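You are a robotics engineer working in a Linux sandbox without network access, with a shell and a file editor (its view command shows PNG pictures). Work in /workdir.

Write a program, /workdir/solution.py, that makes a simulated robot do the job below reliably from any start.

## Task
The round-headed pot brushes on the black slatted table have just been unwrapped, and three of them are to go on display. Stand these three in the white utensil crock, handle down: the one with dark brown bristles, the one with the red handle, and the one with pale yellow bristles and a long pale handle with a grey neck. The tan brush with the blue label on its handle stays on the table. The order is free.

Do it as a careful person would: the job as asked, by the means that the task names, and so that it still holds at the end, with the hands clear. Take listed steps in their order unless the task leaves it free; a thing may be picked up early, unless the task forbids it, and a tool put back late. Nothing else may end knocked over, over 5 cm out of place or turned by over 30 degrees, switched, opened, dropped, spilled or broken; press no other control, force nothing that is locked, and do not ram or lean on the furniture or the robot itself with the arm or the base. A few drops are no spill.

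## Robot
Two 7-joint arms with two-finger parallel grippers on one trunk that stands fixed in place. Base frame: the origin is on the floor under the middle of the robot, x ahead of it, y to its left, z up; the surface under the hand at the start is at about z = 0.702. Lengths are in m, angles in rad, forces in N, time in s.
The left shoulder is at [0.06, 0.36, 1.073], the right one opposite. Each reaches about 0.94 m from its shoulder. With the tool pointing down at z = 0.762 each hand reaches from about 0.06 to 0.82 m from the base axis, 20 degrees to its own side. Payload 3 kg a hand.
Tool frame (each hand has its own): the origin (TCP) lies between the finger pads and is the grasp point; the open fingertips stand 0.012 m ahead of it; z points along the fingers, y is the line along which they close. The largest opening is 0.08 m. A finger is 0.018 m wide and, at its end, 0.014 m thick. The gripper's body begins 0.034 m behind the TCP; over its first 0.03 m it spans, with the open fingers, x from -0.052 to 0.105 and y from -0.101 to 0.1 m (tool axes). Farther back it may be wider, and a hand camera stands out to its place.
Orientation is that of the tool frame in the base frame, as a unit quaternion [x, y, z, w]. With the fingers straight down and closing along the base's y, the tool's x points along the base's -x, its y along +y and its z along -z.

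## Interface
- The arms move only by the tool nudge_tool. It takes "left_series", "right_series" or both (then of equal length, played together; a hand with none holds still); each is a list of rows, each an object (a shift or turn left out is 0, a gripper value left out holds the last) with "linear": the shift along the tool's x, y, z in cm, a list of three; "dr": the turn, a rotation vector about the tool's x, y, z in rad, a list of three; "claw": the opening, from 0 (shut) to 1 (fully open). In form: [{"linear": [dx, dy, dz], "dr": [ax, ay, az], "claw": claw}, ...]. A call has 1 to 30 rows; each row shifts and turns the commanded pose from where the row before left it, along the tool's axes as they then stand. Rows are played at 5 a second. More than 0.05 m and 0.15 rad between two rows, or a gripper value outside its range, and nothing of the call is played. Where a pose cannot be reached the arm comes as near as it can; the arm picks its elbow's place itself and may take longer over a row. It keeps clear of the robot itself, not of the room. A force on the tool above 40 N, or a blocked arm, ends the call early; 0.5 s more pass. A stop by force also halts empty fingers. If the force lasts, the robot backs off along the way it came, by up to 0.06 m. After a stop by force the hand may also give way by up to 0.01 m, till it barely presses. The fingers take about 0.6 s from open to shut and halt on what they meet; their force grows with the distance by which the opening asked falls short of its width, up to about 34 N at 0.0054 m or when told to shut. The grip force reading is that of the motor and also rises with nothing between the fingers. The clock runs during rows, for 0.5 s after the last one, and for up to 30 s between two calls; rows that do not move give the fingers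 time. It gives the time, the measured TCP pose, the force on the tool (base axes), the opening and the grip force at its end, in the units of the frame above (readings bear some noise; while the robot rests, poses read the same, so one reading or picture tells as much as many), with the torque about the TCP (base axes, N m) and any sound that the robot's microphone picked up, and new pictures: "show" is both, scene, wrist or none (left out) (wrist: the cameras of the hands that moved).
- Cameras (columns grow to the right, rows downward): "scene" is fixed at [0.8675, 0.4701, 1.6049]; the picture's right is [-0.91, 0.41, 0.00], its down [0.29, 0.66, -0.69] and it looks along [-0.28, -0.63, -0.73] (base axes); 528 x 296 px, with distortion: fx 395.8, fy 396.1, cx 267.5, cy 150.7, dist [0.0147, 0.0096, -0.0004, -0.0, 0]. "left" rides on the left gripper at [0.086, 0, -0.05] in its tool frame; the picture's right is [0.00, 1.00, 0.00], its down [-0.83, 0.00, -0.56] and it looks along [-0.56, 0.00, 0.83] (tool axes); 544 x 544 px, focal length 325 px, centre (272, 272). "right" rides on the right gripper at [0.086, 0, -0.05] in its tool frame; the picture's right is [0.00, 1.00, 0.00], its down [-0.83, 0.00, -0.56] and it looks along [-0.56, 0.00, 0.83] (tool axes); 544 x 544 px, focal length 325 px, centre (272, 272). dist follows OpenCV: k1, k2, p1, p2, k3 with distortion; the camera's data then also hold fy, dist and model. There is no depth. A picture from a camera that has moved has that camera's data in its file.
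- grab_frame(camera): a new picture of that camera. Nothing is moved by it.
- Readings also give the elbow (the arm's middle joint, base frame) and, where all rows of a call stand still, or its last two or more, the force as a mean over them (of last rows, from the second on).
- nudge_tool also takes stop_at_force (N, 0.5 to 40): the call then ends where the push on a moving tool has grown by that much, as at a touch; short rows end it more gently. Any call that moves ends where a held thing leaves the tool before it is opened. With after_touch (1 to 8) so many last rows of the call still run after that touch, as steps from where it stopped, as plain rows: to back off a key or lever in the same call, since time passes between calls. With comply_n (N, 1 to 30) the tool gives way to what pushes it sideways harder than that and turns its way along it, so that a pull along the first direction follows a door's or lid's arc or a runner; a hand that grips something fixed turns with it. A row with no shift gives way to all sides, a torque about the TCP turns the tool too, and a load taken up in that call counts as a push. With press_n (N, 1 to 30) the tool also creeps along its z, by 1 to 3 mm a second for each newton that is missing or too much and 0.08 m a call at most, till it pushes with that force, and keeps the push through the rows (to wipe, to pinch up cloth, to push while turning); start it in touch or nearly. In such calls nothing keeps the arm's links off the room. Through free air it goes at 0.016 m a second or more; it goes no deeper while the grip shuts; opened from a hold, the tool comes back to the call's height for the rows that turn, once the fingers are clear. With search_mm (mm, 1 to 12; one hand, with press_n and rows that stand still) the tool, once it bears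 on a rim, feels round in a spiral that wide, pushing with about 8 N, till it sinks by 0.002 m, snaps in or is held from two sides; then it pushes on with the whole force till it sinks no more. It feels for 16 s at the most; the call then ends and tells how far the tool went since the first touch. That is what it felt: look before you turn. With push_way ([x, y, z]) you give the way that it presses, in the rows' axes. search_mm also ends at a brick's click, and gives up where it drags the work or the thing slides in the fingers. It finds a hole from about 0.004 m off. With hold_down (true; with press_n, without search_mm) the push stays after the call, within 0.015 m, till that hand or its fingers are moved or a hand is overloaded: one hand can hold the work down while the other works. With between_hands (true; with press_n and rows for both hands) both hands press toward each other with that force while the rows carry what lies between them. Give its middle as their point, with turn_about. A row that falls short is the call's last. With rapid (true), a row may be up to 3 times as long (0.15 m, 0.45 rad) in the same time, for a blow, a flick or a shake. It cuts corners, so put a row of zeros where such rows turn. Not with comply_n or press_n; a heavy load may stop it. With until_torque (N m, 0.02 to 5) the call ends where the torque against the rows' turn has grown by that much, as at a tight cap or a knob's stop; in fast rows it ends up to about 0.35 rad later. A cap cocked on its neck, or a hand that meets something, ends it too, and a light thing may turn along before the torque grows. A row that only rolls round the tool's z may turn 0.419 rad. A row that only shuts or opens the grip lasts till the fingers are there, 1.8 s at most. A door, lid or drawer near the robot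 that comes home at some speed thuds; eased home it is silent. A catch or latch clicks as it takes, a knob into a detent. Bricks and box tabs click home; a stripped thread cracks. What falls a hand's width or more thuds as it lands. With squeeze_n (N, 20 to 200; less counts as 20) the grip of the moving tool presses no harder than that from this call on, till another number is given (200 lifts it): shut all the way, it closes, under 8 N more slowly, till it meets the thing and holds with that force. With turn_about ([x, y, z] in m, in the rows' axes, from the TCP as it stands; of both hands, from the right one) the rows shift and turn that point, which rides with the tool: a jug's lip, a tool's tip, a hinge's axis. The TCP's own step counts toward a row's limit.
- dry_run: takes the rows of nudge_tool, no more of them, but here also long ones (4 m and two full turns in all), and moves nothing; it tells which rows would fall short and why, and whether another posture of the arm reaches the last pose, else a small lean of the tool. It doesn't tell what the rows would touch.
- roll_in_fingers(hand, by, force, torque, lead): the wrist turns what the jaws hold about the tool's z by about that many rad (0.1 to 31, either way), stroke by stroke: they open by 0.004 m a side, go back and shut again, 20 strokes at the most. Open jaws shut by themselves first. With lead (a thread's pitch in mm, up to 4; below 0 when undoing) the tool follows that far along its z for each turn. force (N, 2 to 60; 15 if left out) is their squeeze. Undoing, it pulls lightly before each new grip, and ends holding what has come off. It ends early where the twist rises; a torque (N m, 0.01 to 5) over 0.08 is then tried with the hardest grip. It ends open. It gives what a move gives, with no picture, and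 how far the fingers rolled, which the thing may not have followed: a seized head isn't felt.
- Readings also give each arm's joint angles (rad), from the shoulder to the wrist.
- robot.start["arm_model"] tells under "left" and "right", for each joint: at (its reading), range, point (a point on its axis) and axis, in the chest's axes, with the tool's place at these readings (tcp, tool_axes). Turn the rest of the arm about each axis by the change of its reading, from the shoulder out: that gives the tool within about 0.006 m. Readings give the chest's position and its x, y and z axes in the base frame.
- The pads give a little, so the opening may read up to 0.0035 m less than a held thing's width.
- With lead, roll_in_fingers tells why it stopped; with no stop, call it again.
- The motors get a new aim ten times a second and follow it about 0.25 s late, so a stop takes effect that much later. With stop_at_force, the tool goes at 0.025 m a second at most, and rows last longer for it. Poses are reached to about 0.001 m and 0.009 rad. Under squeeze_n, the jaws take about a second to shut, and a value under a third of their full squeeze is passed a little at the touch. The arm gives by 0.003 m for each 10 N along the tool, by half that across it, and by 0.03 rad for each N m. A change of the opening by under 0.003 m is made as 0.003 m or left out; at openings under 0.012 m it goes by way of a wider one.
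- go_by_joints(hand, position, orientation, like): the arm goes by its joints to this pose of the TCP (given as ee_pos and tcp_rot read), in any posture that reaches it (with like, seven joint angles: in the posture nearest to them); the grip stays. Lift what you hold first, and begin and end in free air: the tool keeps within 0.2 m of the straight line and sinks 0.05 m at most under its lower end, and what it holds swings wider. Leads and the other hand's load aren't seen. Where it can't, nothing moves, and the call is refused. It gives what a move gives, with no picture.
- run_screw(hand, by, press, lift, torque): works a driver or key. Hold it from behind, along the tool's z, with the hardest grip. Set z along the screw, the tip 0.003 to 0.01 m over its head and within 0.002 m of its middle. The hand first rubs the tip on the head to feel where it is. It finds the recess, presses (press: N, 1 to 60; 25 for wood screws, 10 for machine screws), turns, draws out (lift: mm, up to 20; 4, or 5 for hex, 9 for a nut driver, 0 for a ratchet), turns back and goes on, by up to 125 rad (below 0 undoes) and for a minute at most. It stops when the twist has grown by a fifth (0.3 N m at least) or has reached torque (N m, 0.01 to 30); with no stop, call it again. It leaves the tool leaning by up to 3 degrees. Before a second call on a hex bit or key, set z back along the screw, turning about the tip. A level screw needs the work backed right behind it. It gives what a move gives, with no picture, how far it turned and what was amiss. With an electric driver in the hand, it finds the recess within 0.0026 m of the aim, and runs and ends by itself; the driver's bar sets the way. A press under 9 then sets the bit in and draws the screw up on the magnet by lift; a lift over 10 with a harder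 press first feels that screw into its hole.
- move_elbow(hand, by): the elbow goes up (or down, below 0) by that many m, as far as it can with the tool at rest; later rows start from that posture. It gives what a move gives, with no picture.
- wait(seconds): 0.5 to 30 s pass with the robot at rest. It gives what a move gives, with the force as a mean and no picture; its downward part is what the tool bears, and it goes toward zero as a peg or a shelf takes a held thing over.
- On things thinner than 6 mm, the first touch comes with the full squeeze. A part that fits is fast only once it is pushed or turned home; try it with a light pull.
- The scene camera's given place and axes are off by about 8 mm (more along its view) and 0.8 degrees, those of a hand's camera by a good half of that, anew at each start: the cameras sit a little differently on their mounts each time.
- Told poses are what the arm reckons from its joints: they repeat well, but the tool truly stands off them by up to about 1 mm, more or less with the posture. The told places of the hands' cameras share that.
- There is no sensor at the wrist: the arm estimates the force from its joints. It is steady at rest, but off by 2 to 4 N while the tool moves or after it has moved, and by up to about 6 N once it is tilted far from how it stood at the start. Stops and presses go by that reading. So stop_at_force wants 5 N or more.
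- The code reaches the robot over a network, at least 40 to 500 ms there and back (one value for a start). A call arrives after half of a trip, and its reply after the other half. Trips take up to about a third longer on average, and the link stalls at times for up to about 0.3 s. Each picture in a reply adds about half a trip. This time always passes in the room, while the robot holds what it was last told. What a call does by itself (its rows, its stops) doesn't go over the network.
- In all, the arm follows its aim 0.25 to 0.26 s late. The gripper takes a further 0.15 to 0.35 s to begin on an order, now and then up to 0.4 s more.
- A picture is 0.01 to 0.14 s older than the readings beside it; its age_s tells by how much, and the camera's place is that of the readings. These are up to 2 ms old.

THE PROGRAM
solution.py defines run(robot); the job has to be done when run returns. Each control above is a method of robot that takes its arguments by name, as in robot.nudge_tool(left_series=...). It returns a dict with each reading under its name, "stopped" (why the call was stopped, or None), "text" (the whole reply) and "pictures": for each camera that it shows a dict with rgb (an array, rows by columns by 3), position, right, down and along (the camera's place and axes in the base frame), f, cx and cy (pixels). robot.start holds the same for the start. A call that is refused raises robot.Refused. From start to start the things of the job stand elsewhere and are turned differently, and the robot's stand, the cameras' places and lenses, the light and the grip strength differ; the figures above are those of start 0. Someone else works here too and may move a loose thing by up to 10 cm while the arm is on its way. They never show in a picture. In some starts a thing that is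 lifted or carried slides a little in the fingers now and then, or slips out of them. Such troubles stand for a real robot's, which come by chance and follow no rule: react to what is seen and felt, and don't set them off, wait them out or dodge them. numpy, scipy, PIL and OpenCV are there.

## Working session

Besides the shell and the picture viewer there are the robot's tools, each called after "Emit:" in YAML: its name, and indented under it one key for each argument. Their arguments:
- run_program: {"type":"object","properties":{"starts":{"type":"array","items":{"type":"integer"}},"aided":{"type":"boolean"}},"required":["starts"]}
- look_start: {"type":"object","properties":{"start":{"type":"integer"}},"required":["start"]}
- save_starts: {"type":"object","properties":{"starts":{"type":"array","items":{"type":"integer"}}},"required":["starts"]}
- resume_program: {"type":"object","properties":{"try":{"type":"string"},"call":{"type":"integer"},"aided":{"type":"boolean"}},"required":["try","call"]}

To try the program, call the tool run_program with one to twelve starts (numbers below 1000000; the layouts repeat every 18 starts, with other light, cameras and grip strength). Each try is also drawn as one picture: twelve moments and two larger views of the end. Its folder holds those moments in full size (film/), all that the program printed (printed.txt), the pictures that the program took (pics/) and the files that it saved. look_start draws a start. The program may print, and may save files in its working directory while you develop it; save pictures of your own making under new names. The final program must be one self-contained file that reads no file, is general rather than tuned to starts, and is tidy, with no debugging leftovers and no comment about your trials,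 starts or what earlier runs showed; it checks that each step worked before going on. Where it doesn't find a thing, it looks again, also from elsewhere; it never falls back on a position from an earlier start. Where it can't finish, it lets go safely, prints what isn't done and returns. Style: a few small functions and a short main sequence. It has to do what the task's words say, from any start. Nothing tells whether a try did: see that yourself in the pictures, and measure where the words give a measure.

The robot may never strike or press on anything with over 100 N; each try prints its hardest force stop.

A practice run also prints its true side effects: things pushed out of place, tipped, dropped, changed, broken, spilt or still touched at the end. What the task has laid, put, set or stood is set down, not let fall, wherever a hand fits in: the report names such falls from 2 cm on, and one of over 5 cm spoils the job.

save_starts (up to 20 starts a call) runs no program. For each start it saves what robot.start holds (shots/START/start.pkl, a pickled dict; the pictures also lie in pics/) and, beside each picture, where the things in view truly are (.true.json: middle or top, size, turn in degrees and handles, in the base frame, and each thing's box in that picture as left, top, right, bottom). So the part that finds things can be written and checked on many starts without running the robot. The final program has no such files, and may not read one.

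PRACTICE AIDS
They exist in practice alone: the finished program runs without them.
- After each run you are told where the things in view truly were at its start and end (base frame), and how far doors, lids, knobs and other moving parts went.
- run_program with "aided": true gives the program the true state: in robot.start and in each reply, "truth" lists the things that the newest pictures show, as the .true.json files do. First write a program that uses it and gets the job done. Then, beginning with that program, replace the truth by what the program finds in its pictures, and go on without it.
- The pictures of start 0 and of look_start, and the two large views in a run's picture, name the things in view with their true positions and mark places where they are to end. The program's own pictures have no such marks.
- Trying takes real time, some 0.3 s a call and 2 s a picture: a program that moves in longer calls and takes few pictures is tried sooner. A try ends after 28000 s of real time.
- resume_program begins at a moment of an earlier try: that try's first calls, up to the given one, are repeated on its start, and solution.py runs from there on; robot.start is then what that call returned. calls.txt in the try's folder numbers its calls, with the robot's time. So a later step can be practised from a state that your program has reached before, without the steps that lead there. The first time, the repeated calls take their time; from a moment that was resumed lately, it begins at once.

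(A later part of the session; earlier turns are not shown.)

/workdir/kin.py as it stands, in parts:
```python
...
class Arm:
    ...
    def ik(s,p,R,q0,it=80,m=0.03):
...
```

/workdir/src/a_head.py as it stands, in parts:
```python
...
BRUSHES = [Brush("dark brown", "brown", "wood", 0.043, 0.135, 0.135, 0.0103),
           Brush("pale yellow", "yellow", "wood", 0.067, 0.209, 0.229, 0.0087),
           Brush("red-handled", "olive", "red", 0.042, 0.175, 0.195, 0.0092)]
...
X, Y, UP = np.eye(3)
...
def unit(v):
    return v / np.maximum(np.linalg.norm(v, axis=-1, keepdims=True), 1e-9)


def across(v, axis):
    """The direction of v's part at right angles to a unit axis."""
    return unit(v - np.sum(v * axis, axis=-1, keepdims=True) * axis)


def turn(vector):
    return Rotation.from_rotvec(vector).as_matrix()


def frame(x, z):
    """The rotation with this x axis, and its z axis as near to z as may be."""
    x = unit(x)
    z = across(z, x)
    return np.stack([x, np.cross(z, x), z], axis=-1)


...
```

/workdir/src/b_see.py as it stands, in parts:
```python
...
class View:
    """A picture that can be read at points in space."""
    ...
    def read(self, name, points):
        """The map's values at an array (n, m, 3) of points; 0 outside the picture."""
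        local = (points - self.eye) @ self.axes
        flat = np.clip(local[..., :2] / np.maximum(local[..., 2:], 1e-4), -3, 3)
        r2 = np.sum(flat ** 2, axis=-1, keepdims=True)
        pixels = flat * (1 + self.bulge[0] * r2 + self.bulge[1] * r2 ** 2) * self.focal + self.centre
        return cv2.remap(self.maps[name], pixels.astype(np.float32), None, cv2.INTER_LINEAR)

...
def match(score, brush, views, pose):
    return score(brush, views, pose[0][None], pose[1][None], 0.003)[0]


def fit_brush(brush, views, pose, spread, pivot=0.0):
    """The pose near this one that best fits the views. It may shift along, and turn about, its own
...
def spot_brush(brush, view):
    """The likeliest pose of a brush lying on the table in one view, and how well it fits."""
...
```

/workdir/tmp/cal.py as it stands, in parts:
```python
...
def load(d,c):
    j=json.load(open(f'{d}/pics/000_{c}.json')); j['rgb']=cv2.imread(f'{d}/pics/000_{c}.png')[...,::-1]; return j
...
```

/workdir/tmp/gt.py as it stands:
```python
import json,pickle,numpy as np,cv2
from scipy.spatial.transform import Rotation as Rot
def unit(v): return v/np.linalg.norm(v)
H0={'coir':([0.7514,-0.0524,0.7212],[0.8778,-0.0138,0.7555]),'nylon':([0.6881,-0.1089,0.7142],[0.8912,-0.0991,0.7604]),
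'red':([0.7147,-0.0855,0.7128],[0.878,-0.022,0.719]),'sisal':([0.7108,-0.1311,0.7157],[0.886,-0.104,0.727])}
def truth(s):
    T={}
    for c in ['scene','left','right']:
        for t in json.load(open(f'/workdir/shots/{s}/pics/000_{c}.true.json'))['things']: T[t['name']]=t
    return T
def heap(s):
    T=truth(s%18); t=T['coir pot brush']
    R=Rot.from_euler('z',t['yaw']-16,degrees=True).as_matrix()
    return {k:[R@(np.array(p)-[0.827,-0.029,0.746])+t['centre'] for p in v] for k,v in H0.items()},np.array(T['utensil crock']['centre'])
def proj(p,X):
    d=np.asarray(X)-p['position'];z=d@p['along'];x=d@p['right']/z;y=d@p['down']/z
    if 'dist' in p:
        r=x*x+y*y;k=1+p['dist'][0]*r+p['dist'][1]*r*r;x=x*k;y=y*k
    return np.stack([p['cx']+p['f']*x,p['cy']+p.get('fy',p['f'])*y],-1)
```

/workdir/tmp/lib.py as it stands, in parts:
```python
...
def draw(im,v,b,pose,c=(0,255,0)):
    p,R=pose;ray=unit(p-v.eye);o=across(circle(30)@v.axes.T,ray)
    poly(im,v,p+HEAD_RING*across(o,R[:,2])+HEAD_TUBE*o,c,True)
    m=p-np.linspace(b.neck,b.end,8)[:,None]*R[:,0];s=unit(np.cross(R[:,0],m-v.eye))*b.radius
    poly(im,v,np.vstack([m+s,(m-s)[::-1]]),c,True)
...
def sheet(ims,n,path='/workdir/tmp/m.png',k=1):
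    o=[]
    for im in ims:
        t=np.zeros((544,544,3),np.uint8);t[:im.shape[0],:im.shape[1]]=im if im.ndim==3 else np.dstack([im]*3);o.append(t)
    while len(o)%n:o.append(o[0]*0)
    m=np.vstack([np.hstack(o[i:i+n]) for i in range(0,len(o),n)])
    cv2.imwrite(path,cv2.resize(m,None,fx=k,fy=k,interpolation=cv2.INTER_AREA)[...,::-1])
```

View /workdir/tmp/m.png

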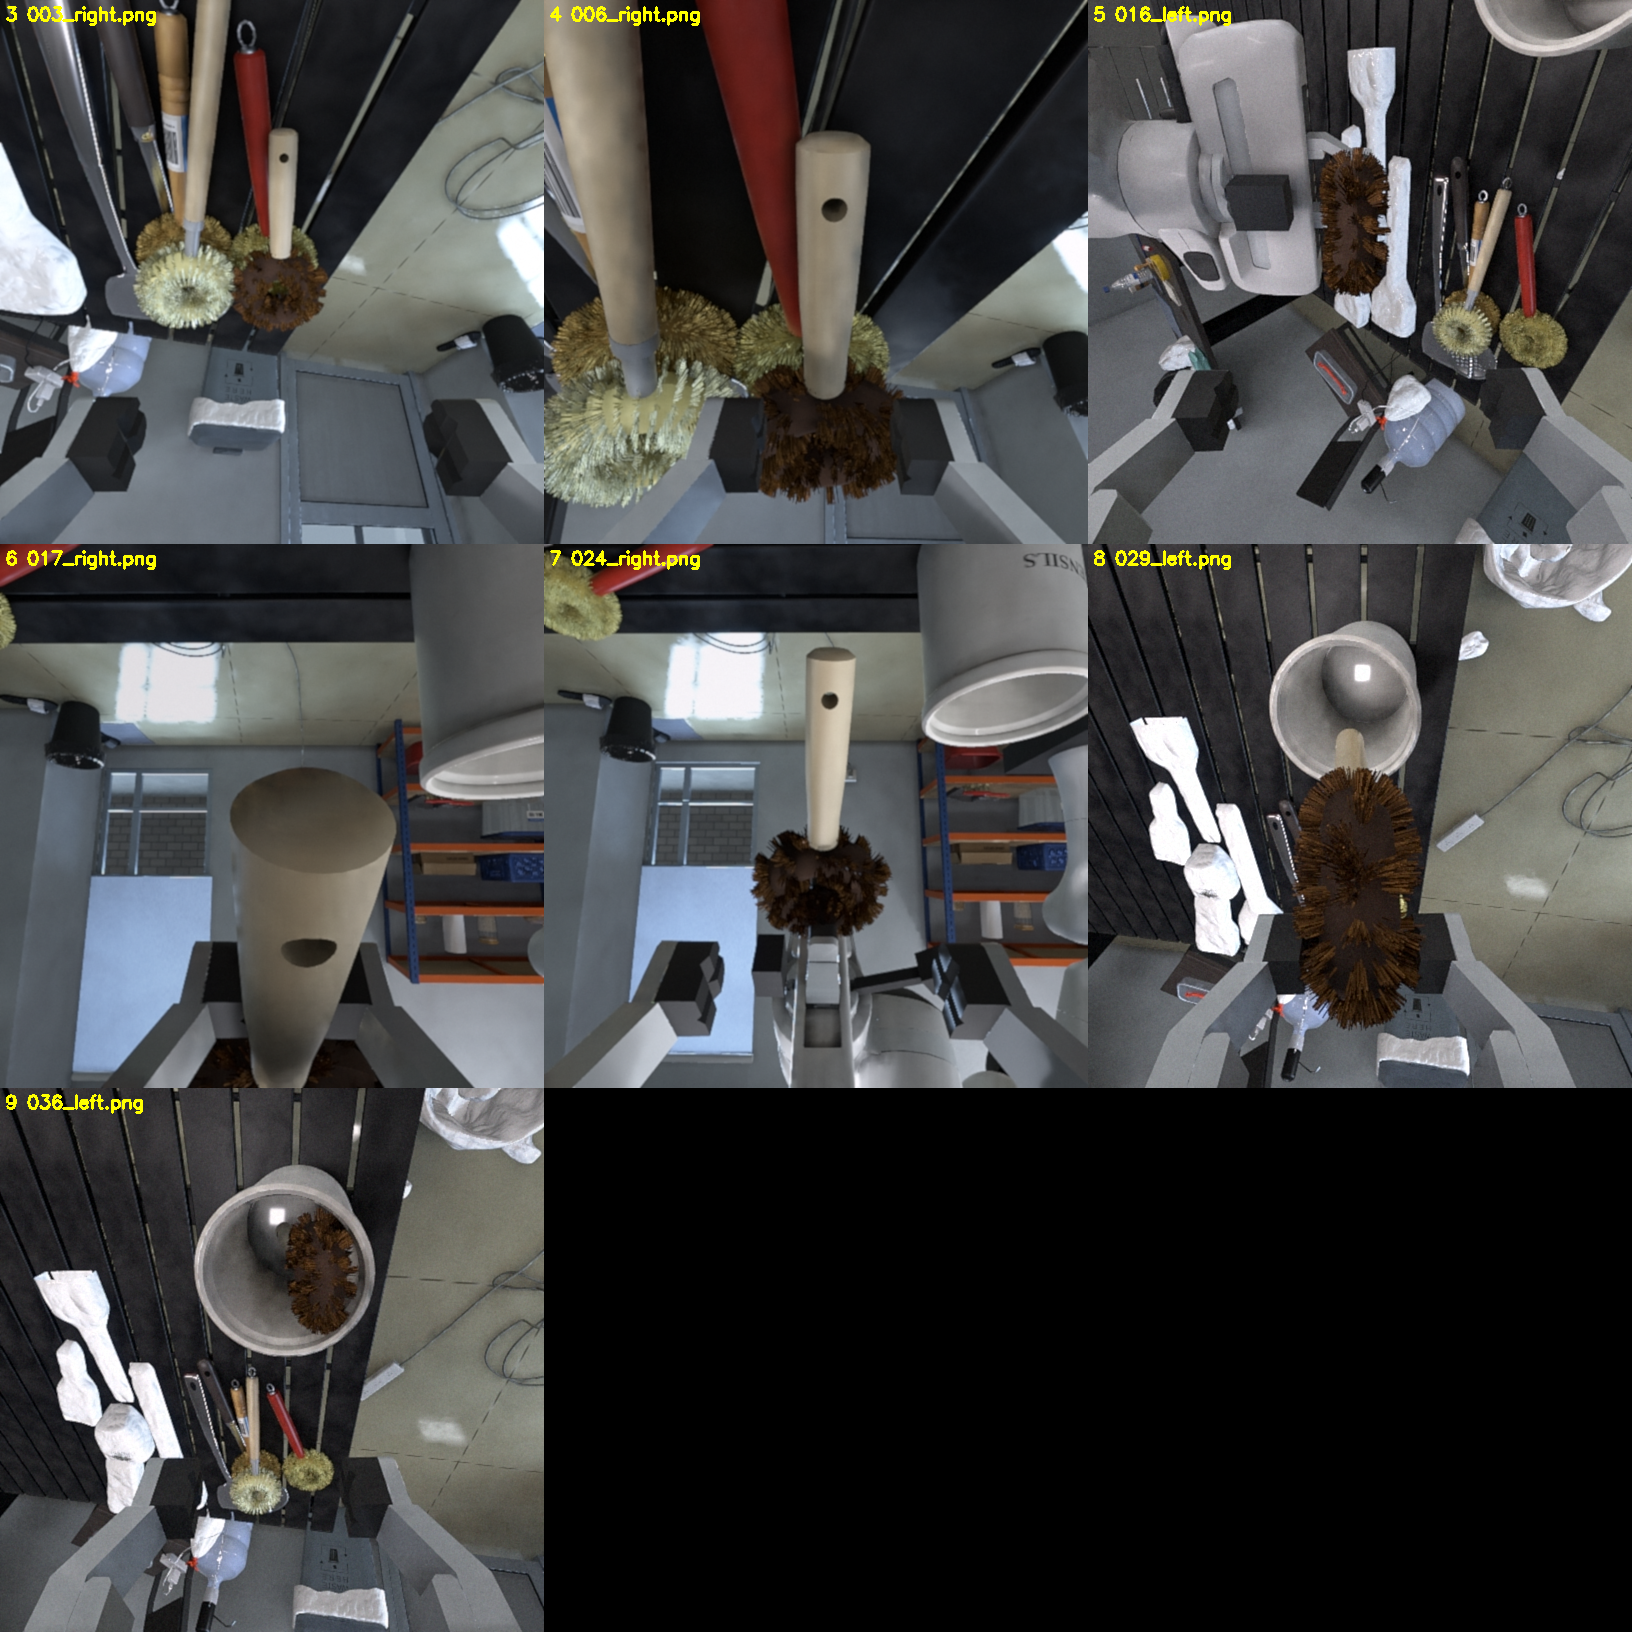

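```bash
cd /workdir && cat tmp/cal2.py; cat tmp/col3.py | head -30; python3 - <<'E'
import pickle
pics=pickle.load(open('tmp/pics.pkl','rb'))
print([(s,t) for s,t,p in pics][36:80], len(pics))
print(pics[-1][2].keys())
l=pickle.load(open('runs/004_start18/log.pkl','rb'))
print([(a,b) for a,b,c in l]); print(l[0][2].keys()); print(l[0][2]['truth'][:3]); print(l[0][2]['taken'], l[0][2]['text'])
E
cat runs/004_start18/pics/003_right.json
```

```text
from cal import *
def edges(w,t1,t2,z2,ln=0.0155):
    t=np.linspace(0.03,0.97,14)[:,None];y1=w/2+t1;y2=w/2+t2
    e=np.vstack([np.array([0.009,y1,z2+ln])*(1-t)+t*np.array([0.009,y1,z2]),np.array([0.009,y2,z2])*(1-t)+t*np.array([-0.009,y2,z2])])
    return np.vstack([e,e*[1,-1,1]])
def uv(P,T):
    d=(P[None]-CAMP-T[:,None])@C
    return (272+325.4*d[...,0]/d[...,2]).astype('f4'),(272+325.4*d[...,1]/d[...,2]).astype('f4')
def score(L,E,T,gap):
    o=np.sign(E[:,1:2])*[0,gap,0]
    s=lambda P: np.concatenate([cv2.remap(L,*uv(P,T[i:i+30000]),cv2.INTER_LINEAR,borderMode=cv2.BORDER_REPLICATE) for i in range(0,len(T),30000)])
    return np.tanh((s(E+o)-s(E-o))/0.5).mean(1)
def cal(rgb,E):
    L=np.log(rgb.astype('f4').mean(2)+8)
    g=np.arange(-.014,.0141,.001);T=np.stack(np.meshgrid(g,g,g),-1).reshape(-1,3)
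    t=T[score(L,E,T,0.0008).argmax()]
    g=np.arange(-.002,.00201,.0002);T=t+np.stack(np.meshgrid(g,g,g),-1).reshape(-1,3)
    s=score(L,E,T,0.0003);return T[s.argmax()],s.max()
par=(0.0092,0.008,-0.0055,0.015)
for d in sorted(glob.glob('runs/004*'))[:5]:
    Lg=pickle.load(open(d+'/log.pkl','rb'))
    print(d,cal(load(d,'right')['rgb'],edges(0.08,*par)),[(t,cal(r['pictures'][c]['rgb'],edges(w,*par))[0]) for (t,c,r),w in [(Lg[1],0.036),(Lg[4],0.06)]])
ds=[f'shots/{s}' for s in range(18)]+sorted(glob.glob('runs/004*'))
E=edges(0.08,*par);res=[(cal(load(d,c)['rgb'],E),d,c) for d in ds for c in ['left','right']]
Ts=np.array([r[0][0] for r in res]);print(Ts.mean(0),Ts.std(0),np.abs(Ts).max(0),np.sort([r[0][1] for r in res])[:8])
ims=[]
for (t,q),d,c in sorted(res,key=lambda r:r[0][1])[:6]:
    im=(255*(load(d,c)['rgb']/255)**0.6).astype(np.uint8).copy();u,v=uv(E,t[None])
    for a,b in zip(u[0],v[0]): cv2.circle(im,(int(a+.5),int(b+.5)),1,(255,0,0),-1)
    ims.append(im[330:500]);print(d,c,t,q)
cv2.imwrite('tmp/z.png',np.vstack([np.hstack(ims[:3]),np.hstack(ims[3:])])[...,::-1])
import sys;sys.path.insert(0,'tmp')
from gt import *
pics=pickle.load(open('tmp/pics.pkl','rb'))
rng=np.random.default_rng(0)
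cols={'cwood':(0,255,255),'nwood':(255,255,0),'red':(0,0,255),'coir':(0,80,160),'nylon':(200,255,200),'olive':(0,200,0),'sisalh':(0,150,255),'sisal':(255,0,255),'table':(255,0,0),'floor':(128,128,128),'crock':(255,255,255)}
plot=np.zeros((800,1200,3),np.uint8);S={k:[] for k in cols}
for s,t,p in pics:
    if t not in('start','far0') and not t.isdigit(): continue
    H,c=heap(s)
    u=unit(H['coir'][1]-H['coir'][0]);side=np.cross([0,0,1],u)
    def line(k,a,b,w=0.003): return H[k][0]+unit(H[k][1]-H[k][0])*rng.uniform(a,b,(60,1))+side*rng.uniform(-w,w,(60,1))
    def disc(k,r=0.02,o=0): return H[k][1]+o+rng.uniform(-r,r,(60,3))*[1,1,0]
    P={'cwood':line('coir',.03,.08),'nwood':line('nylon',.02,.13),'red':line('red',.005,.03),'coir':disc('coir'),'nylon':disc('nylon'),'sisalh':line('sisal',.005,.03,.002),'table':line('coir',-.15,-.1,.02)}
    if p['position'][1]>H['coir'][1][1]+.05 and s%18 not in(2,5):
        P['olive']=disc('red',.004,side*.027-u*.015);P['floor']=disc('red',.05,side*.2)
    if s%18 not in(2,5):P['sisal']=disc('sisal',.004,-u*.027-side*.015)
    P['crock']=c+rng.uniform(-.03,.03,(60,3))
    im=cv2.GaussianBlur(p['rgb'].astype('f4'),(0,0),1)
    for k,X in P.items():
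        uv=proj(p,X).astype('f4')
        if uv.min()<0 or uv[:,0].max()>543 or uv[:,1].max()>365: continue
        v=cv2.remap(im,uv[None,:,0],uv[None,:,1],1)[0]
        l=np.log(v+6);f=np.c_[l[:,0]-l[:,1],l[:,1]-l[:,2],l.mean(1)]
        S[k].append(np.median(f,0))
        for a,b,_ in f[:25]: cv2.circle(plot,(int(200+a*700),int(600-b*500)),1,cols[k],-1)
for a in np.arange(-.2,1.4,.1): cv2.putText(plot,f'{a:.1f}',(int(190+a*700),790),0,.4,(255,255,255))
for b in np.arange(-.3,1.2,.1): cv2.putText(plot,f'{b:.1f}',(0,int(605-b*500)),0,.4,(255,255,255))
np.set_printoptions(precision=2,suppress=True)
for i,(k,v) in enumerate(S.items()):
    cv2.putText(plot,k,(1050,20+20*i),0,.6,cols[k]);v=np.array(v);print(k,len(v),np.percentile(v,3,0),np.median(v,0),np.percentile(v,97,0))
[(12, 'start'), (12, 'start'), (12, 'scene'), (13, 'start'), (13, 'start'), (13, 'scene'), (14, 'start'), (14, 'start'), (14, 'scene'), (15, 'start'), (15, 'start'), (15, 'scene'), (16, 'start'), (16, 'start'), (16, 'scene'), (17, 'start'), (17, 'start'), (17, 'scene'), (108, 'far0'), (108, 'pre1'), (108, 'offer2'), (108, 'offer3'), (108, 'given4'), (108, 'over5'), (108, 'done6'), (108, 'far7'), (108, 'pre8'), (108, 'offer9'), (108, 'offer10'), (108, 'given11'), (108, 'over12'), (108, 'done13'), (108, 'far14'), (108, 'pre15'), (108, 'offer16'), (108, 'offer17'), (108, 'given18'), (108, 'over19'), (108, 'done20'), (126, 'far0'), (126, 'pre1'), (126, 'offer2'), (126, 'offer3'), (126, 'given4')] 220
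dict_keys(['position', 'right', 'down', 'along', 'f', 'cx', 'cy', 'age_s', 'rgb'])
[('far', 'right'), ('pre', 'right'), ('offer', 'left'), ('offer', 'right'), ('given', 'right'), ('over', 'left'), ('done', 'left'), ('far', 'right'), ('pre', 'right'), ('offer', 'left'), ('offer', 'right'), ('given', 'right'), ('over', 'left'), ('done', 'left'), ('far', 'right'), ('pre', 'right'), ('offer', 'left'), ('offer', 'right'), ('given', 'right'), ('over', 'left'), ('done', 'left')]
dict_keys(['stopped', 'text', 'taken', 'truth', 'pictures'])
[{'name': 'coir pot brush', 'centre': [0.827, -0.029, 0.746], 'size': [0.175, 0.08, 0.033], 'yaw': 16.0, 'tilt': 17, 'foot_top_z': [0.704, 0.788]}, {'name': 'utensil crock', 'centre': [0.476, -0.051, 0.782], 'size': [0.125, 0.122, 0.16], 'yaw': -22.0, 'tilt': 0, 'foot_top_z': [0.702, 0.862]}, {'name': 'nylon pot brush', 'centre': [0.798, -0.102, 0.739], 'size': [0.269, 0.08, 0.033], 'yaw': 4.0, 'tilt': 19, 'foot_top_z': [0.683, 0.795]}]
 taken
{"position": [0.6399, -0.0868, 0.9449], "right": [-0.29, 0.957, -0.0024], "down": [0.6235, 0.1908, 0.7581], "along": [0.726, 0.2184, -0.6521], "f": 325.4, "cx": 272.0, "cy": 272.0, "age_s": 0.102}
```

```bash
cd /workdir && cat > tmp/t2.py <<'E'
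from lib import *
pics=pickle.load(open('tmp/pics.pkl','rb'))
H,c=gt.heap(0)
ims=[]
for s in (18,36,54,72,108,126,144):
    d={t:p for ss,t,p in pics if ss==s}
    if s==18: print(d.keys())
    for b,k,ts in zip(BRUSHES,['coir','nylon','red'],[('far0','pre1'),('far7','pre8'),('far14','pre15')]):
        vs=[View(d[t]) for t in ts]
        q,pose=spot_brush(b,vs[0])
        p2=fit_brush(b,vs,pose,[.006,.006,.006,.15,.04,.04],b.end/2)
        p2=fit_brush(b,vs,p2,[.003,.003,.003,.1,.02,.02],b.end/2)
        P,R=p2
        print(s,k,f'{q:.2f}',[round(float(match(brush_score,b,[v],p2)),2) for v in vs],P*1000,(P-b.end*R[:,0])*1000,R[:,2])
        if s==18:
            for t,v in zip(ts,vs):
                im=d[t]['rgb'].copy();draw(im,v,b,p2);ims.append(im)
sheet(ims,3)
E
cd /workdir && python3 tmp/t2.py
```

```text
dict_keys(['far0', 'pre1', 'offer2', 'offer3', 'given4', 'over5', 'done6', 'far7', 'pre8', 'offer9', 'offer10', 'given11', 'over12', 'done13', 'far14', 'pre15', 'offer16', 'offer17', 'given18', 'over19', 'done20'])
18 coir 0.95 [0.91, 0.84] [870.937 -16.553 755.955] [747.761 -50.383 712.27 ] [-0.339  0.019  0.941]
18 nylon 0.91 [0.91, 0.8] [882.382 -97.677 762.308] [ 680.385 -107.815  709.627] [-0.257  0.167  0.952]
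18 red 0.90 [0.7, 0.8] [870.107 -12.611 719.786] [708.223 -78.857 714.311] [-0.137  0.255  0.957]
36 coir 0.94 [0.94, 0.82] [872.317 -18.204 756.789] [749.266 -50.392 711.542] [-0.343 -0.01   0.939]
36 nylon 0.94 [0.94, 0.76] [883.457 -98.02  762.784] [ 682.706 -107.992  705.506] [-0.278  0.212  0.937]
36 red 0.86 [0.88, 0.87] [871.815 -20.668 723.192] [709.789 -86.762 725.274] [ 0.025 -0.029  0.999]
54 coir 0.96 [0.95, 0.83] [873.133 -18.085 755.343] [749.9   -51.623 711.596] [-0.33  -0.017  0.944]
54 nylon 0.93 [0.92, 0.77] [882.955 -99.518 763.693] [ 682.115 -108.149  706.51 ] [-0.275  0.244  0.93 ]
54 red 0.85 [0.83, 0.79] [872.302 -17.52  722.229] [708.132 -78.075 724.689] [-0.007  0.059  0.998]
72 coir 0.95 [0.96, 0.75] [869.917 -16.462 759.286] [750.335 -51.639 707.443] [-0.333 -0.219  0.917]
72 nylon 0.91 [0.9, 0.77] [882.274 -97.847 762.664] [ 681.616 -108.203  705.131] [-0.278  0.268  0.922]
72 red 0.81 [0.79, 0.67] [870.93  -19.272 722.89 ] [709.07  -85.658 727.24 ] [ 0.049 -0.054  0.997]
108 coir 0.95 [0.95, 0.76] [871.435 -15.913 759.889] [752.033 -52.496 708.607] [-0.361 -0.117  0.925]
108 nylon 0.85 [0.9, 0.66] [883.732 -96.233 761.778] [ 683.047 -110.762  705.249] [-0.279  0.236  0.931]
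108 red 0.86 [0.87, 0.79] [875.266 -24.026 720.694] [711.521 -85.755 719.187] [-0.017  0.021  1.   ]
126 coir 0.92 [0.93, 0.81] [874.849 -16.772 757.934] [752.262 -50.002 712.183] [-0.334 -0.062  0.94 ]
126 nylon 0.88 [0.87, 0.76] [886.617 -97.308 763.876] [ 683.254 -108.014  716.864] [-0.231  0.254  0.939]
126 red 0.86 [0.86, 0.83] [874.459 -18.847 723.467] [709.533 -77.325 725.657] [ 0.068 -0.155  0.986]
144 coir 0.93 [0.92, 0.77] [872.525 -17.325 756.049] [751.03  -52.214 708.649] [-0.356 -0.03   0.934]
144 nylon 0.91 [0.91, 0.69] [882.051 -99.889 762.714] [ 681.617 -108.249  704.086] [-0.283  0.135  0.949]
144 red 0.88 [0.84, 0.76] [872.052 -17.574 721.294] [708.521 -79.887 721.092] [ 0.001 -0.006  1.   ]
```

View /workdir/tmp/m.png

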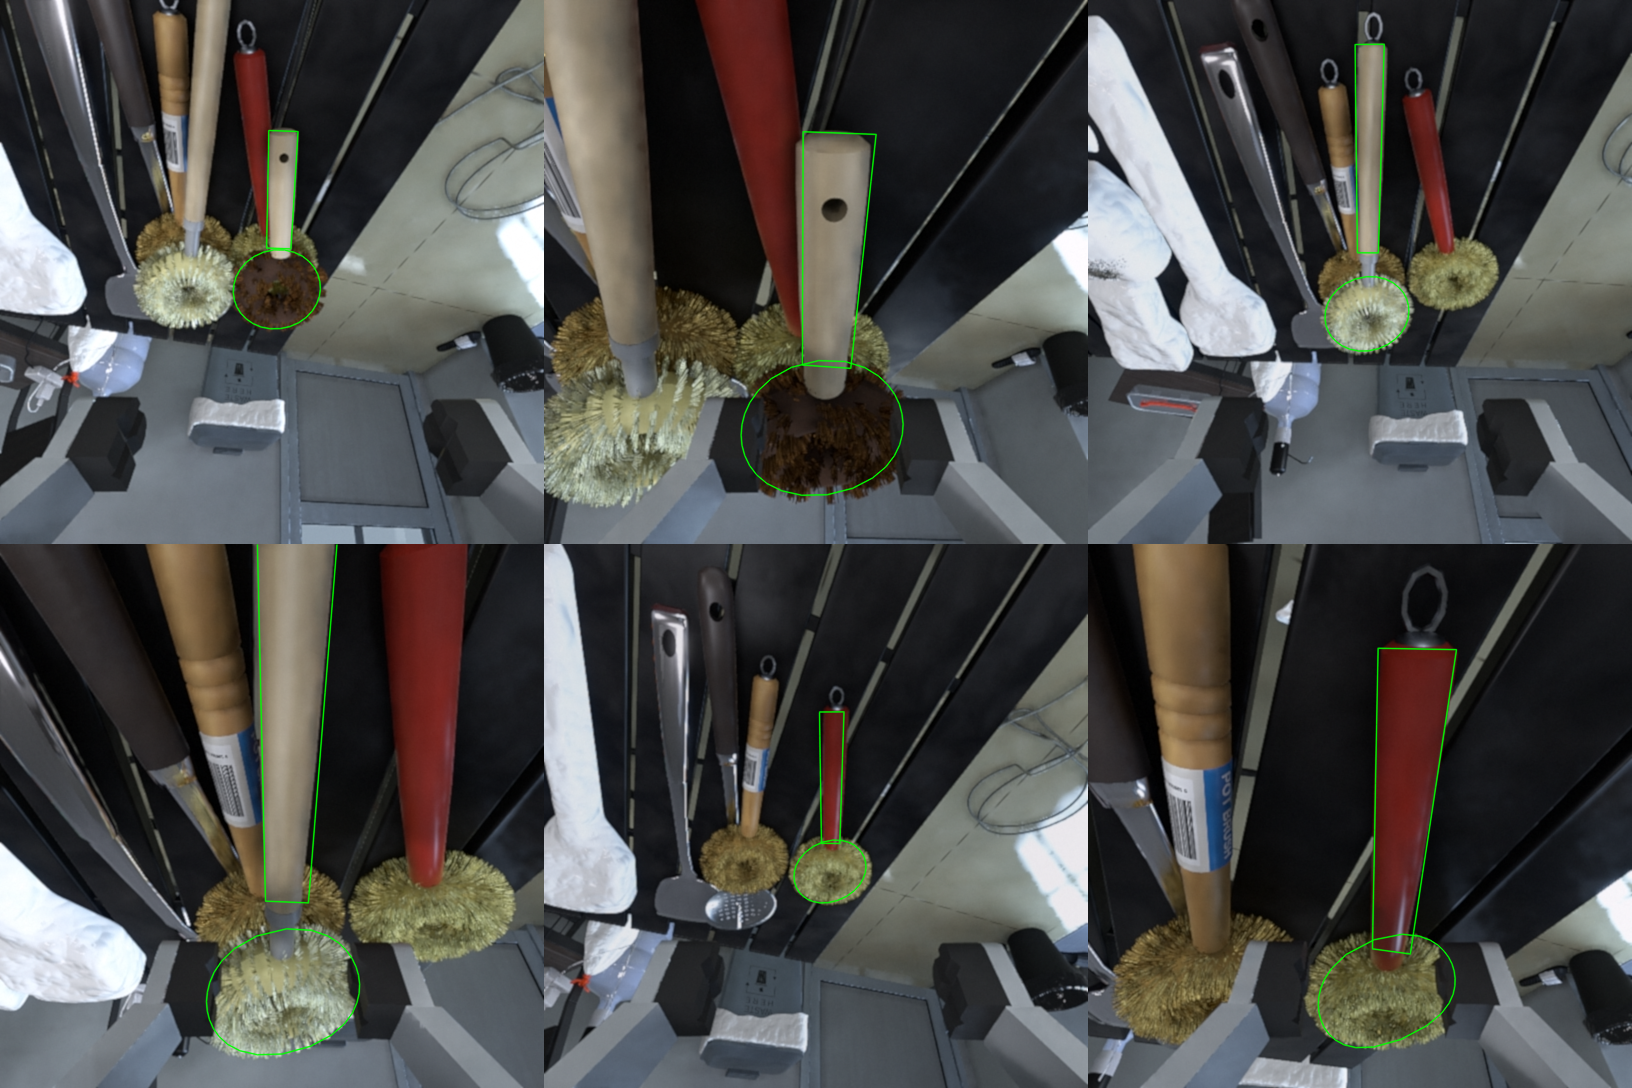

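```bash
cd /workdir && cat > tmp/k2.py <<'E'
from lib import *
exec(open('kin.py').read())
NAT=np.array([0.2,0.2,0.1,1.9,0,1.05,0.3])
for s in range(18):
    S=pickle.load(open(f'shots/{s}/start.pkl','rb'));H,c=gt.heap(s)
    arms={h:Arm(S['arm_model'][h],np.array(S['chest position'])) for h in ('left','right')}
    out=f"{s:2d} chest{np.array(S['chest position'])} crock {c[:2]} coir {H['coir'][1][:2]} "
    for h in arms:
        sh=arms[h].pt[0];d=unit((c-sh)*[1,1,0])
        for lean in (0,10):
            zs=[z for z in np.arange(0.9,1.4,0.02) if arms[h].ik(np.r_[c[:2],z]-d*np.radians(lean)*(z-.71),frame(-d,-UP+np.radians(lean)*d) if lean==0 else turn(np.cross(d,UP)*np.radians(lean))@frame(-d,-UP),NAT*([-1,1,-1,1,-1,1,-1] if h=='left' else 1),it=100)[1]]
            out+=f'| {h[0]}{lean} '+(f'{zs[0]:.2f}-{zs[-1]:.2f}' if zs else 'none     ')
    print(out)
print(S['arm_model']['left'])
E
python3 tmp/k2.py; cat ex2.py | tail -12
```

```text
 0 chest[0.    0.    1.073] crock [ 0.476 -0.051] coir [ 0.878 -0.014] | l0 0.90-1.38| l10 0.90-1.38| r0 0.90-1.38| r10 0.90-1.38
 1 chest[0.    0.    1.073] crock [ 0.38  -0.284] coir [0.878 0.036] | l0 0.90-1.20| l10 0.90-1.38| r0 0.90-1.38| r10 1.06-1.38
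 2 chest[-0.    -0.     1.073] crock [ 0.693 -0.19 ] coir [0.664 0.178] | l0 none     | l10 0.90-1.24| r0 0.90-1.30| r10 0.90-1.38
 3 chest[ 0.    -0.     1.073] crock [ 0.421 -0.153] coir [0.878 0.036] | l0 0.90-1.34| l10 0.90-1.38| r0 0.90-1.38| r10 0.90-1.38
 4 chest[-0.    -0.     1.073] crock [ 0.541 -0.09 ] coir [0.878 0.036] | l0 0.90-1.30| l10 0.90-1.38| r0 0.90-1.38| r10 0.90-1.38
 5 chest[-0.     0.     1.073] crock [0.532 0.028] coir [0.666 0.647] | l0 0.90-1.38| l10 0.90-1.38| r0 0.90-1.34| r10 0.90-1.38
 6 chest[ 0.    -0.     1.073] crock [ 0.343 -0.08 ] coir [0.828 0.036] | l0 0.90-1.38| l10 0.90-1.38| r0 0.90-1.38| r10 0.90-1.38
 7 chest[0.    0.    1.073] crock [ 0.367 -0.292] coir [0.828 0.086] | l0 0.90-1.20| l10 0.90-1.38| r0 0.90-1.38| r10 1.08-1.38
 8 chest[0.    0.    1.073] crock [ 0.393 -0.106] coir [ 0.878 -0.014] | l0 0.90-1.38| l10 0.90-1.38| r0 0.90-1.38| r10 0.90-1.38
 9 chest[0.    0.    1.073] crock [ 0.378 -0.221] coir [0.878 0.036] | l0 0.90-1.28| l10 0.90-1.38| r0 0.90-1.38| r10 1.04-1.38
10 chest[-0.    -0.     1.073] crock [ 0.316 -0.114] coir [0.828 0.086] | l0 0.90-1.38| l10 0.90-1.38| r0 0.90-1.38| r10 1.02-1.38
11 chest[ 0.    -0.     1.073] crock [ 0.476 -0.028] coir [0.878 0.036] | l0 0.90-1.38| l10 0.90-1.38| r0 0.90-1.38| r10 0.90-1.38
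12 chest[ 0.    -0.     1.073] crock [ 0.431 -0.039] coir [0.828 0.086] | l0 0.90-1.38| l10 0.90-1.38| r0 0.90-1.38| r10 0.90-1.38
13 chest[-0.    -0.     1.073] crock [0.436 0.013] coir [0.828 0.036] | l0 0.90-1.38| l10 0.90-1.38| r0 0.90-1.38| r10 0.90-1.38
14 chest[ 0.    -0.     1.073] crock [ 0.342 -0.223] coir [0.878 0.036] | l0 0.90-1.30| l10 0.90-1.38| r0 0.90-1.38| r10 1.08-1.38
15 chest[0.    0.    1.073] crock [ 0.295 -0.169] coir [0.828 0.186] | l0 0.90-1.38| l10 0.90-1.38| r0 0.92-1.38| r10 1.08-1.38
16 chest[ 0.    -0.     1.073] crock [ 0.409 -0.142] coir [0.878 0.036] | l0 0.90-1.34| l10 0.90-1.38| r0 0.90-1.38| r10 0.90-1.38
17 chest[0.    0.    1.073] crock [ 0.432 -0.133] coir [ 0.878 -0.014] | l0 0.90-1.34| l10 0.90-1.38| r0 0.90-1.38| r10 0.90-1.38
{'at': [0.37472, -0.16616, 0.08447, 2.04169, 0.01379, 1.26536, 0.45221], 'range': [[-2.86234, 2.86234], [-1.72788, 1.72788], [-2.86234, 2.86234], [0.10472, 3.03687], [-2.86234, 2.86234], [-0.57596, 3.12414], [-3.64774, 2.07694]], 'point': [[0.06, 0.36, 0.0], [0.06, 0.36, 0.0], [0.0114, 0.3791, 0.3117], [0.0843, 0.343, 0.3252], [0.4353, 0.1705, 0.2885], [0.4353, 0.1705, 0.2885], [0.5144, 0.132, 0.1815]], 'axis': [[0.0, 0.0, -1.0], [0.3659, 0.9306, 0.0], [0.1539, -0.0605, -0.9862], [0.4421, 0.8969, 0.0139], [-0.8573, 0.4179, 0.3006], [0.4384, 0.8988, 0.0007], [-0.0004, -0.0006, 1.0]], 'slides': [False, False, False, False, False, False, False], 'tcp': [0.5144, 0.1321, 0.0815], 'tool_axes': [[-1.0, 0.0015, -0.0004], [0.0015, 1.0, 0.0006], [0.0004, 0.0006, -1.0]]}
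    b.go(B,tip+(L-0.012)*ax,RB,stop_at_force=5,step=0.003); print(b.pose(B)[0]+L*b.pose(B)[1][:,2]); b.snap('scene'); truth(b,name)
    claw(b,B,0.045)
    pB,RB=b.pose(B)
    b.go(B,pB+0.15*Z,RB); b.snap(B,'done'); b.snap('scene'); truth(b,'brush')
def run(robot):
    b=Bot(robot)
    c=np.array([0.476,-0.051])
    try:
        one(b,'coir',np.array([0.7514,-0.0524,0.7212]),np.array([0.8778,-0.0138,0.7555]),0.06,15,90,-0.008,0.012,0,c)
        one(b,'nylon',np.array([0.6881,-0.1089,0.7142]),np.array([0.8912,-0.0991,0.7604]),0.115,13,215,0.01,0.033,0.02,c)
        one(b,'red',np.array([0.7147,-0.0855,0.7128]),np.array([0.878,-0.022,0.719]),0.07,5,330,0.01,0.033,0.02,c)
    finally: b.save()
```

View /workdir/tmp/scene0.png

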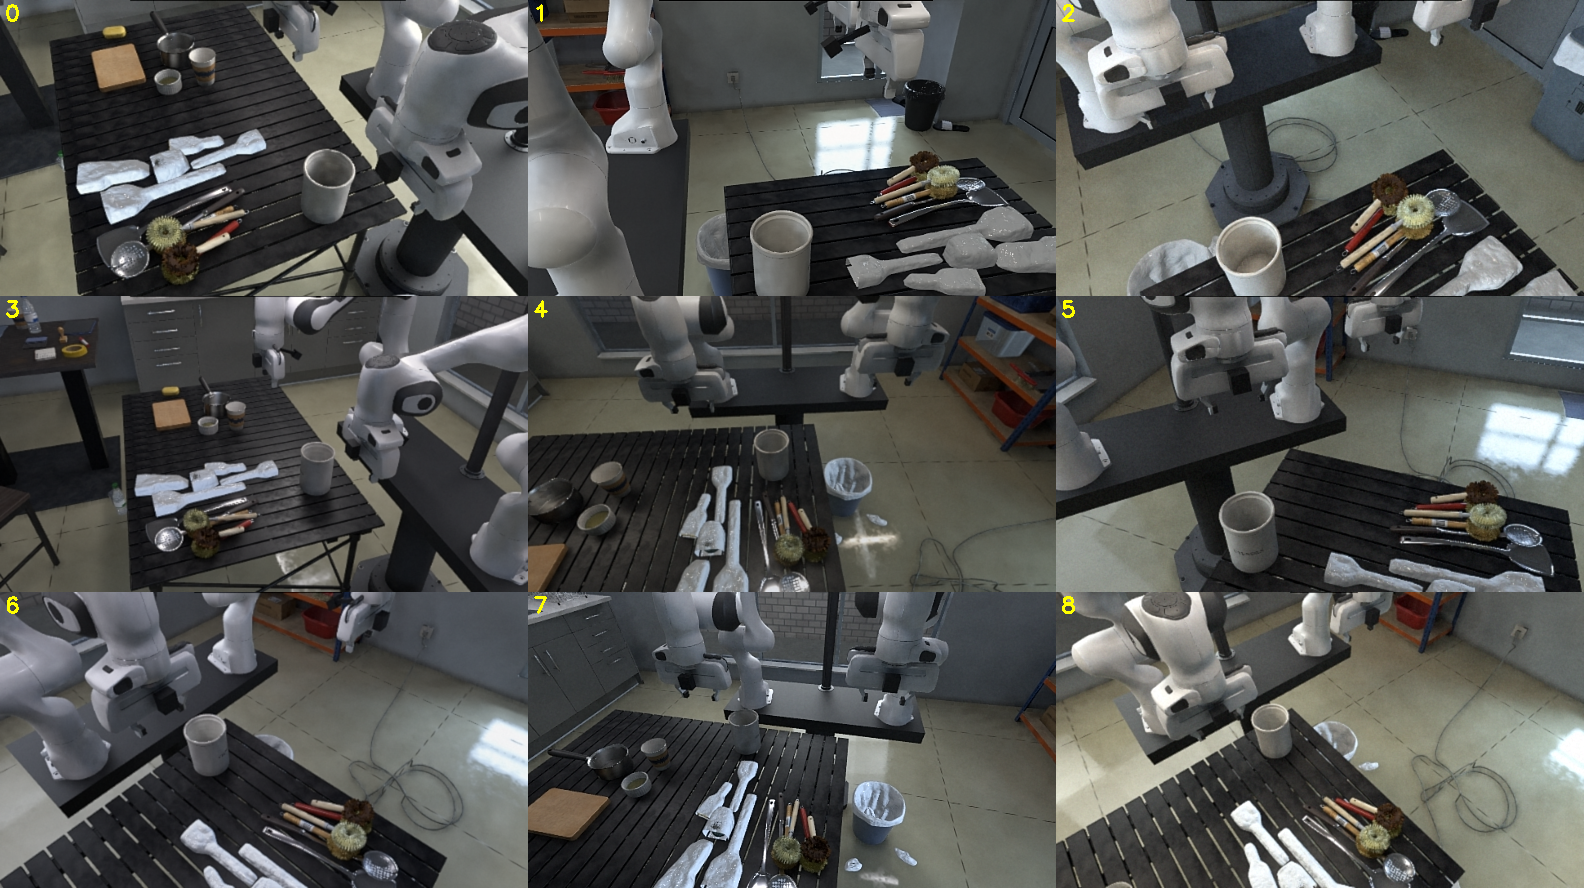

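```bash
cd /workdir && cat > tmp/k3.py <<'E'
from lib import *
H0={'coir':([0.7485,-0.0515,0.7135],[0.872,-0.017,0.757]),'nylon':([0.682,-0.108,0.711],[0.883,-0.098,0.762]),'red':([0.709,-0.0835,0.713],[0.872,-0.02,0.72])}
gt.H0=H0
def spare(sh,p,R):
    z=R[:,2];heel=p-0.207*z;w=heel+0.088*across(sh-heel,z);return 0.7194-np.linalg.norm(w-sh)
for s in (0,1,2,5,6,7,15):
    H,c=gt.heap(s)
    for k,d in zip(H,(.075,.094,.105)):
        e,h=H[k];u=unit(h-e);out=f'{s:2d} {k:6s}'
        for hand,sh in (('L',np.array([.06,.36,1.073])),('R',np.array([.06,-.36,1.073]))):
            out+=' | '+hand
            for ds,dl,roll in ((0,0,0),(.02,0,0),(0,8,0),(0,0,10)):
                R=frame(-u,-UP);R=R@turn(Y*np.radians(-dl))
                out+=' %4.0f'%(1000*max(spare(sh,h-(d+ds)*u,R@turn(X*np.radians(r))) for r in (roll,-roll)))
        print(out)
S=pickle.load(open('shots/0/start.pkl','rb'));m=S['arm_model']['right'];P=np.array(m['point']);print(np.linalg.norm(P[3]-P[0]),np.linalg.norm(P[4]-P[3]),P[4]-m['tcp'])
E
python3 tmp/k3.py; cat runs/004_start18/printed.txt | cut -c1-260 | head -40
```

```text
 0 coir   | L   -9    2    3    9 | R   36   52   50   38
 0 nylon  | L  -34  -20  -19  -19 | R   59   76   76   66
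 0 red    | L  -31  -19  -16   -8 | R   23   42   46   22
 1 coir   | L   15   27   27   31 | R   15   31   30   18
 1 nylon  | L   -8    7    8    6 | R   41   58   58   49
 1 red    | L   -7    6    8   15 | R    3   22   26    4
 2 coir   | L   74   60   53   99 | R   32   36   36   59
 2 nylon  | L   31   21   17   60 | R  -10   -2   -1   15
 2 red    | L   76   62   56   97 | R   13   16   17   41
 5 coir   | L  217  228  227  231 | R -244 -227 -227 -245
 5 nylon  | L  196  209  209  209 | R -230 -212 -211 -227
 5 red    | L  197  209  211  217 | R -261 -241 -237 -257
 6 coir   | L   58   69   69   74 | R   57   73   72   61
 6 nylon  | L   33   48   49   48 | R   85  101  102   94
 6 red    | L   36   48   50   58 | R   46   65   69   48
 7 coir   | L   80   92   92   95 | R   32   48   47   38
 7 nylon  | L   59   73   74   72 | R   63   79   79   73
 7 red    | L   59   71   74   79 | R   22   41   45   26
15 coir   | L  116  129  128  128 | R  -24   -8   -9  -16
15 nylon  | L  101  117  117  111 | R   11   26   27   24
15 red    | L   96  110  113  113 | R  -33  -15  -11  -26
0.3265612040644142 0.3927838336795444 [-0.084 -0.024  0.207]
===== coir
joints left [0.4  0.45 1.15] err [ 0.     -0.0005 -0.0001] 0.0057 stop None t 2.3 q [-0.065 -0.674 -0.157  2.485 -0.096  1.321 -0.164]
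   like [-0.0615 -0.6703 -0.1576  2.483  -0.1007  1.3239 -0.1606] True 0.08
joints right [ 0.7329 -0.0581  0.92  ] err [-0.0003  0.0001  0.0006] 0.0047 stop None t 4.2 q [ 0.314  0.63   0.129  1.639 -0.188  0.625  0.251]
   like [ 0.3174  0.6299  0.1244  1.6399 -0.1758  0.6214  0.2422] True 0.08
    coir pot brush [0.827, -0.029, 0.746] 16.0 17
    utensil crock [0.476, -0.051, 0.782] -22.0 0
go right [ 0.7946 -0.0392  0.7846] err [0.0001 0.0007 0.0003] 0.0025 stop None F [1.2, -0.7, 0.7] w 0.0356 t 6.4 q [ 0.344  1.087  0.101  1.187 -0.194  0.618  0.229]
    coir pot brush [0.827, -0.029, 0.746] 16.0 17
    utensil crock [0.476, -0.051, 0.782] -22.0 0
go right [ 0.8064 -0.0356  0.7382] err [ 0.0002 -0.     -0.0005] 0.0068 stop None F [1.8, -0.2, 0.1] w 0.0358 t 9.7 q [ 0.351  1.253  0.099  1.007 -0.188  0.623  0.213]
claw right 0 0.0188 28.1 [2.1, 0.4, 1.7] None 11.4
go right [ 0.7871 -0.0415  0.8135] err [ 0.0004  0.0002 -0.0011] 0.0011 stop None F [2.3, 0.3, -0.5] w 0.0188 t 13.0 q [ 0.34   0.998  0.101  1.278 -0.19   0.614  0.232]
go right [ 0.7144 -0.0637  0.93  ] err [-0.0005 -0.0007  0.0003] 0.002 stop None F [1.7, -1.2, -1.3] w 0.0188 t 14.8 q [ 0.314  0.559  0.127  1.735 -0.173  0.597  0.25 ]
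joints right [ 0.6199 -0.1355  0.9476] err [0.     0.     0.0003] 0.0067 stop None t 19.0 q [-0.143  0.328  0.389  2.093  0.979  0.82  -2.068]
   like [-0.1241  0.3255  0.3696  2.0919  0.9874  0.8256 -2.0809] True 0.0188
joints left [0.62   0.0049 1.0849] err [ 0.0002 -0.0003 -0.0003] 0.0037 stop None t 21.6 q [ 0.208  0.22   0.241  1.897  0.902  0.876 -0.113]
   like [ 0.1557  0.2217  0.2995  1.8983  0.8845  0.8674 -0.1029] True 0.08
claw left 0.08 0.08 0.1 [-2.7, 2.1, -3.1] None 23.1
    coir pot brush [0.621, -0.122, 0.966] 88.0 42
    utensil crock [0.476, -0.051, 0.782] -22.0 0
go left [ 0.62   -0.0644  1.0156] err [0.0001 0.0001 0.0004] 0.0056 stop None F [-3.7, 1.8, -0.8] w 0.08 t 28.8 q [ 0.25   0.407  0.34   1.827  0.89   0.695 -0.103]
claw left 0 0.0328 28.3 [-3.2, 1.4, -0.2] None 30.9
claw right 0.06 0.0601 0.0 [2.7, -0.8, 0.6] None 33.0
go right [ 0.6204 -0.2072  1.0173] err [-0.001  -0.0007  0.    ] 0.0 stop None F [1.7, -0.1, 0.7] w 0.0601 t 34.4 q [-0.243  0.173  0.326  2.096  0.904  1.031 -2.042]
    coir pot brush [0.621, -0.12, 0.963] 88.0 43
    utensil crock [0.476, -0.051, 0.782] -22.0 0
joints right [ 0.4  -0.45  1.15] err [-0.0002  0.      0.0004] 0.0028 stop None t 38.5 q [-0.066 -0.67  -0.154  2.484 -0.098  1.323 -0.164]
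   like [-0.062  -0.6701 -0.1578  2.4829 -0.1009  1.3238 -0.1614] True 0.0601
go left [ 0.62   -0.08    1.0785] err [0.0005 0.0003 0.0001] 0.0077 stop None F [-1.3, 0.1, -1.5] w 0.0322 t 40.5 q [0.571 0.469 0.089 1.421 0.073 1.168 0.628]
go left [ 0.476  -0.0109  1.0686] err [-0.001   0.0007  0.0005] 0.0052 stop None F [-0.2, -0.5, -1.9] w 0.0322 t 42.5 q [ 0.574 -0.016  0.126  2.119  0.133  0.953  0.627]
    coir pot brush [0.476, -0.023, 0.993] 82.0 80
    utensil crock [0.476, -0.051, 0.782] -22.0 0
go left [ 0.476  -0.0336  0.9018] err [ 0.0003  0.0008 -0.0005] 0.0071 stop None F [-0.3, -0.4, -0.8] w 0.0322 t 50.5 q [0.595 0.286 0.147 2.201 0.112 0.576 0.642]
go left [ 0.476  -0.0392  0.8602] err [0.0009 0.0012 0.0152] 0.0055 stop stopped in row 11 (left hand): the force on the tool changed by as much as was asked; the commanded pose now lies on the row's line, as far along as the tool got F [0.0, 0.3, -0.4] w 0.03
[ 0.4775 -0.0589  0.7182]
claw left 0.045 0.0452 0.0 [-0.2, 0.3, -0.5] None 55.3
go left [ 0.4769 -0.038   1.0254] err [-0.0003  0.0007  0.    ] 0.0 stop None F [0.0, 0.9, 0.1] w 0.0452 t 56.9 q [0.59  0.086 0.154 2.112 0.106 0.853 0.674]
    coir pot brush [0.476, -0.039, 0.798] 91.0 74
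    utensil crock [0.476, -0.051, 0.782] -22.0 0
```

```bash
cd /workdir && python3 - <<'E'
import pickle,glob,numpy as np
np.set_printoptions(precision=3,suppress=True)
L={'coir':.175,'nylon':.269,'red':.235}
for d in sorted(glob.glob('runs/004*')):
    l=pickle.load(open(d+'/log.pkl','rb'));print(d)
    for t,c,r in l:
        if t=='done':
            o=''
            for th in r['truth']:
                if 'pot brush' in th['name'] and th['tilt']>40:
                    o+=f" {th['name'][:5]} {np.array(th['centre'])-[.476,-.051,0]} y{th['yaw']} t{th['tilt']} {th['size'][0]}|"
            print('  ',o)
E
python3 - <<'E'
import sys;sys.path.insert(0,'/workdir/tmp')
from lib import *
pics=pickle.load(open('/workdir/tmp/pics.pkl','rb'))
sheet([p['rgb'] for s,t,p in pics if s in(18,54,144) and t in('over12','done13','over19','done20')],4,k=.75)
E
```

```text
runs/004_start108
    coir  [-0.001  0.013  0.798] y92.0 t75 0.175|
    coir  [0.004 0.015 0.799] y115.0 t76 0.175| nylon [-0.035 -0.022  0.84 ] y-144.0 t107 0.269|
    coir  [0.002 0.021 0.8  ] y136.0 t84 0.175| nylon [-0.036 -0.021  0.84 ] y-137.0 t107 0.269| red-h [ 0.029 -0.019  0.826] y-31.0 t103 0.235|
runs/004_start126
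    coir  [0.    0.013 0.798] y82.0 t75 0.175|
    coir  [0.004 0.015 0.799] y111.0 t79 0.175| nylon [-0.036 -0.024  0.842] y-145.0 t105 0.269|
    coir  [0.    0.021 0.8  ] y125.0 t84 0.175| nylon [-0.036 -0.024  0.842] y-145.0 t105 0.269| red-h [ 0.031 -0.018  0.826] y-30.0 t103 0.235|
runs/004_start144
    coir  [0.001 0.009 0.797] y85.0 t71 0.175|
    coir  [0.004 0.01  0.798] y100.0 t73 0.175| nylon [-0.036 -0.022  0.841] y-145.0 t106 0.269|
    coir  [0.003 0.013 0.8  ] y42.0 t86 0.175| nylon [-0.022 -0.019  0.827] y-98.0 t121 0.269| red-h [ 0.031 -0.019  0.826] y-28.0 t102 0.235|
runs/004_start18
    coir  [0.    0.012 0.798] y91.0 t74 0.175|
    coir  [0.004 0.014 0.798] y115.0 t75 0.175| nylon [-0.036 -0.021  0.84 ] y-151.0 t107 0.269|
    coir  [0.002 0.02  0.8  ] y134.0 t83 0.175| nylon [-0.036 -0.02   0.84 ] y-146.0 t107 0.269| red-h [ 0.031 -0.019  0.826] y-31.0 t102 0.235|
runs/004_start36
    coir  [0.    0.012 0.798] y91.0 t74 0.175|
    coir  [0.004 0.014 0.798] y114.0 t75 0.175| nylon [-0.034 -0.024  0.84 ] y-145.0 t107 0.269|
    coir  [-0.001  0.021  0.8  ] y107.0 t84 0.175| nylon [-0.036 -0.02   0.84 ] y-123.0 t108 0.269| red-h [ 0.033 -0.016  0.826] y-30.0 t102 0.235|
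runs/004_start54
    coir  [-0.001  0.012  0.798] y76.0 t74 0.175|
    coir  [0.005 0.014 0.799] y108.0 t78 0.175| nylon [-0.034 -0.026  0.842] y-144.0 t105 0.269|
    coir  [0.002 0.021 0.8  ] y114.0 t84 0.175| nylon [-0.034 -0.026  0.842] y-143.0 t105 0.269| red-h [ 0.03  -0.018  0.826] y-29.0 t103 0.235|
runs/004_start72
    coir  [-0.001  0.011  0.798] y90.0 t73 0.175|
    coir  [0.005 0.013 0.798] y117.0 t75 0.175| nylon [-0.034 -0.021  0.839] y-146.0 t108 0.269|
    coir  [0.001 0.021 0.8  ] y137.0 t84 0.175| nylon [-0.035 -0.019  0.839] y-134.0 t109 0.269| red-h [ 0.031 -0.016  0.826] y-30.0 t103 0.235|
runs/004_start90
    coir  [0.001 0.014 0.799] y88.0 t76 0.175|
```

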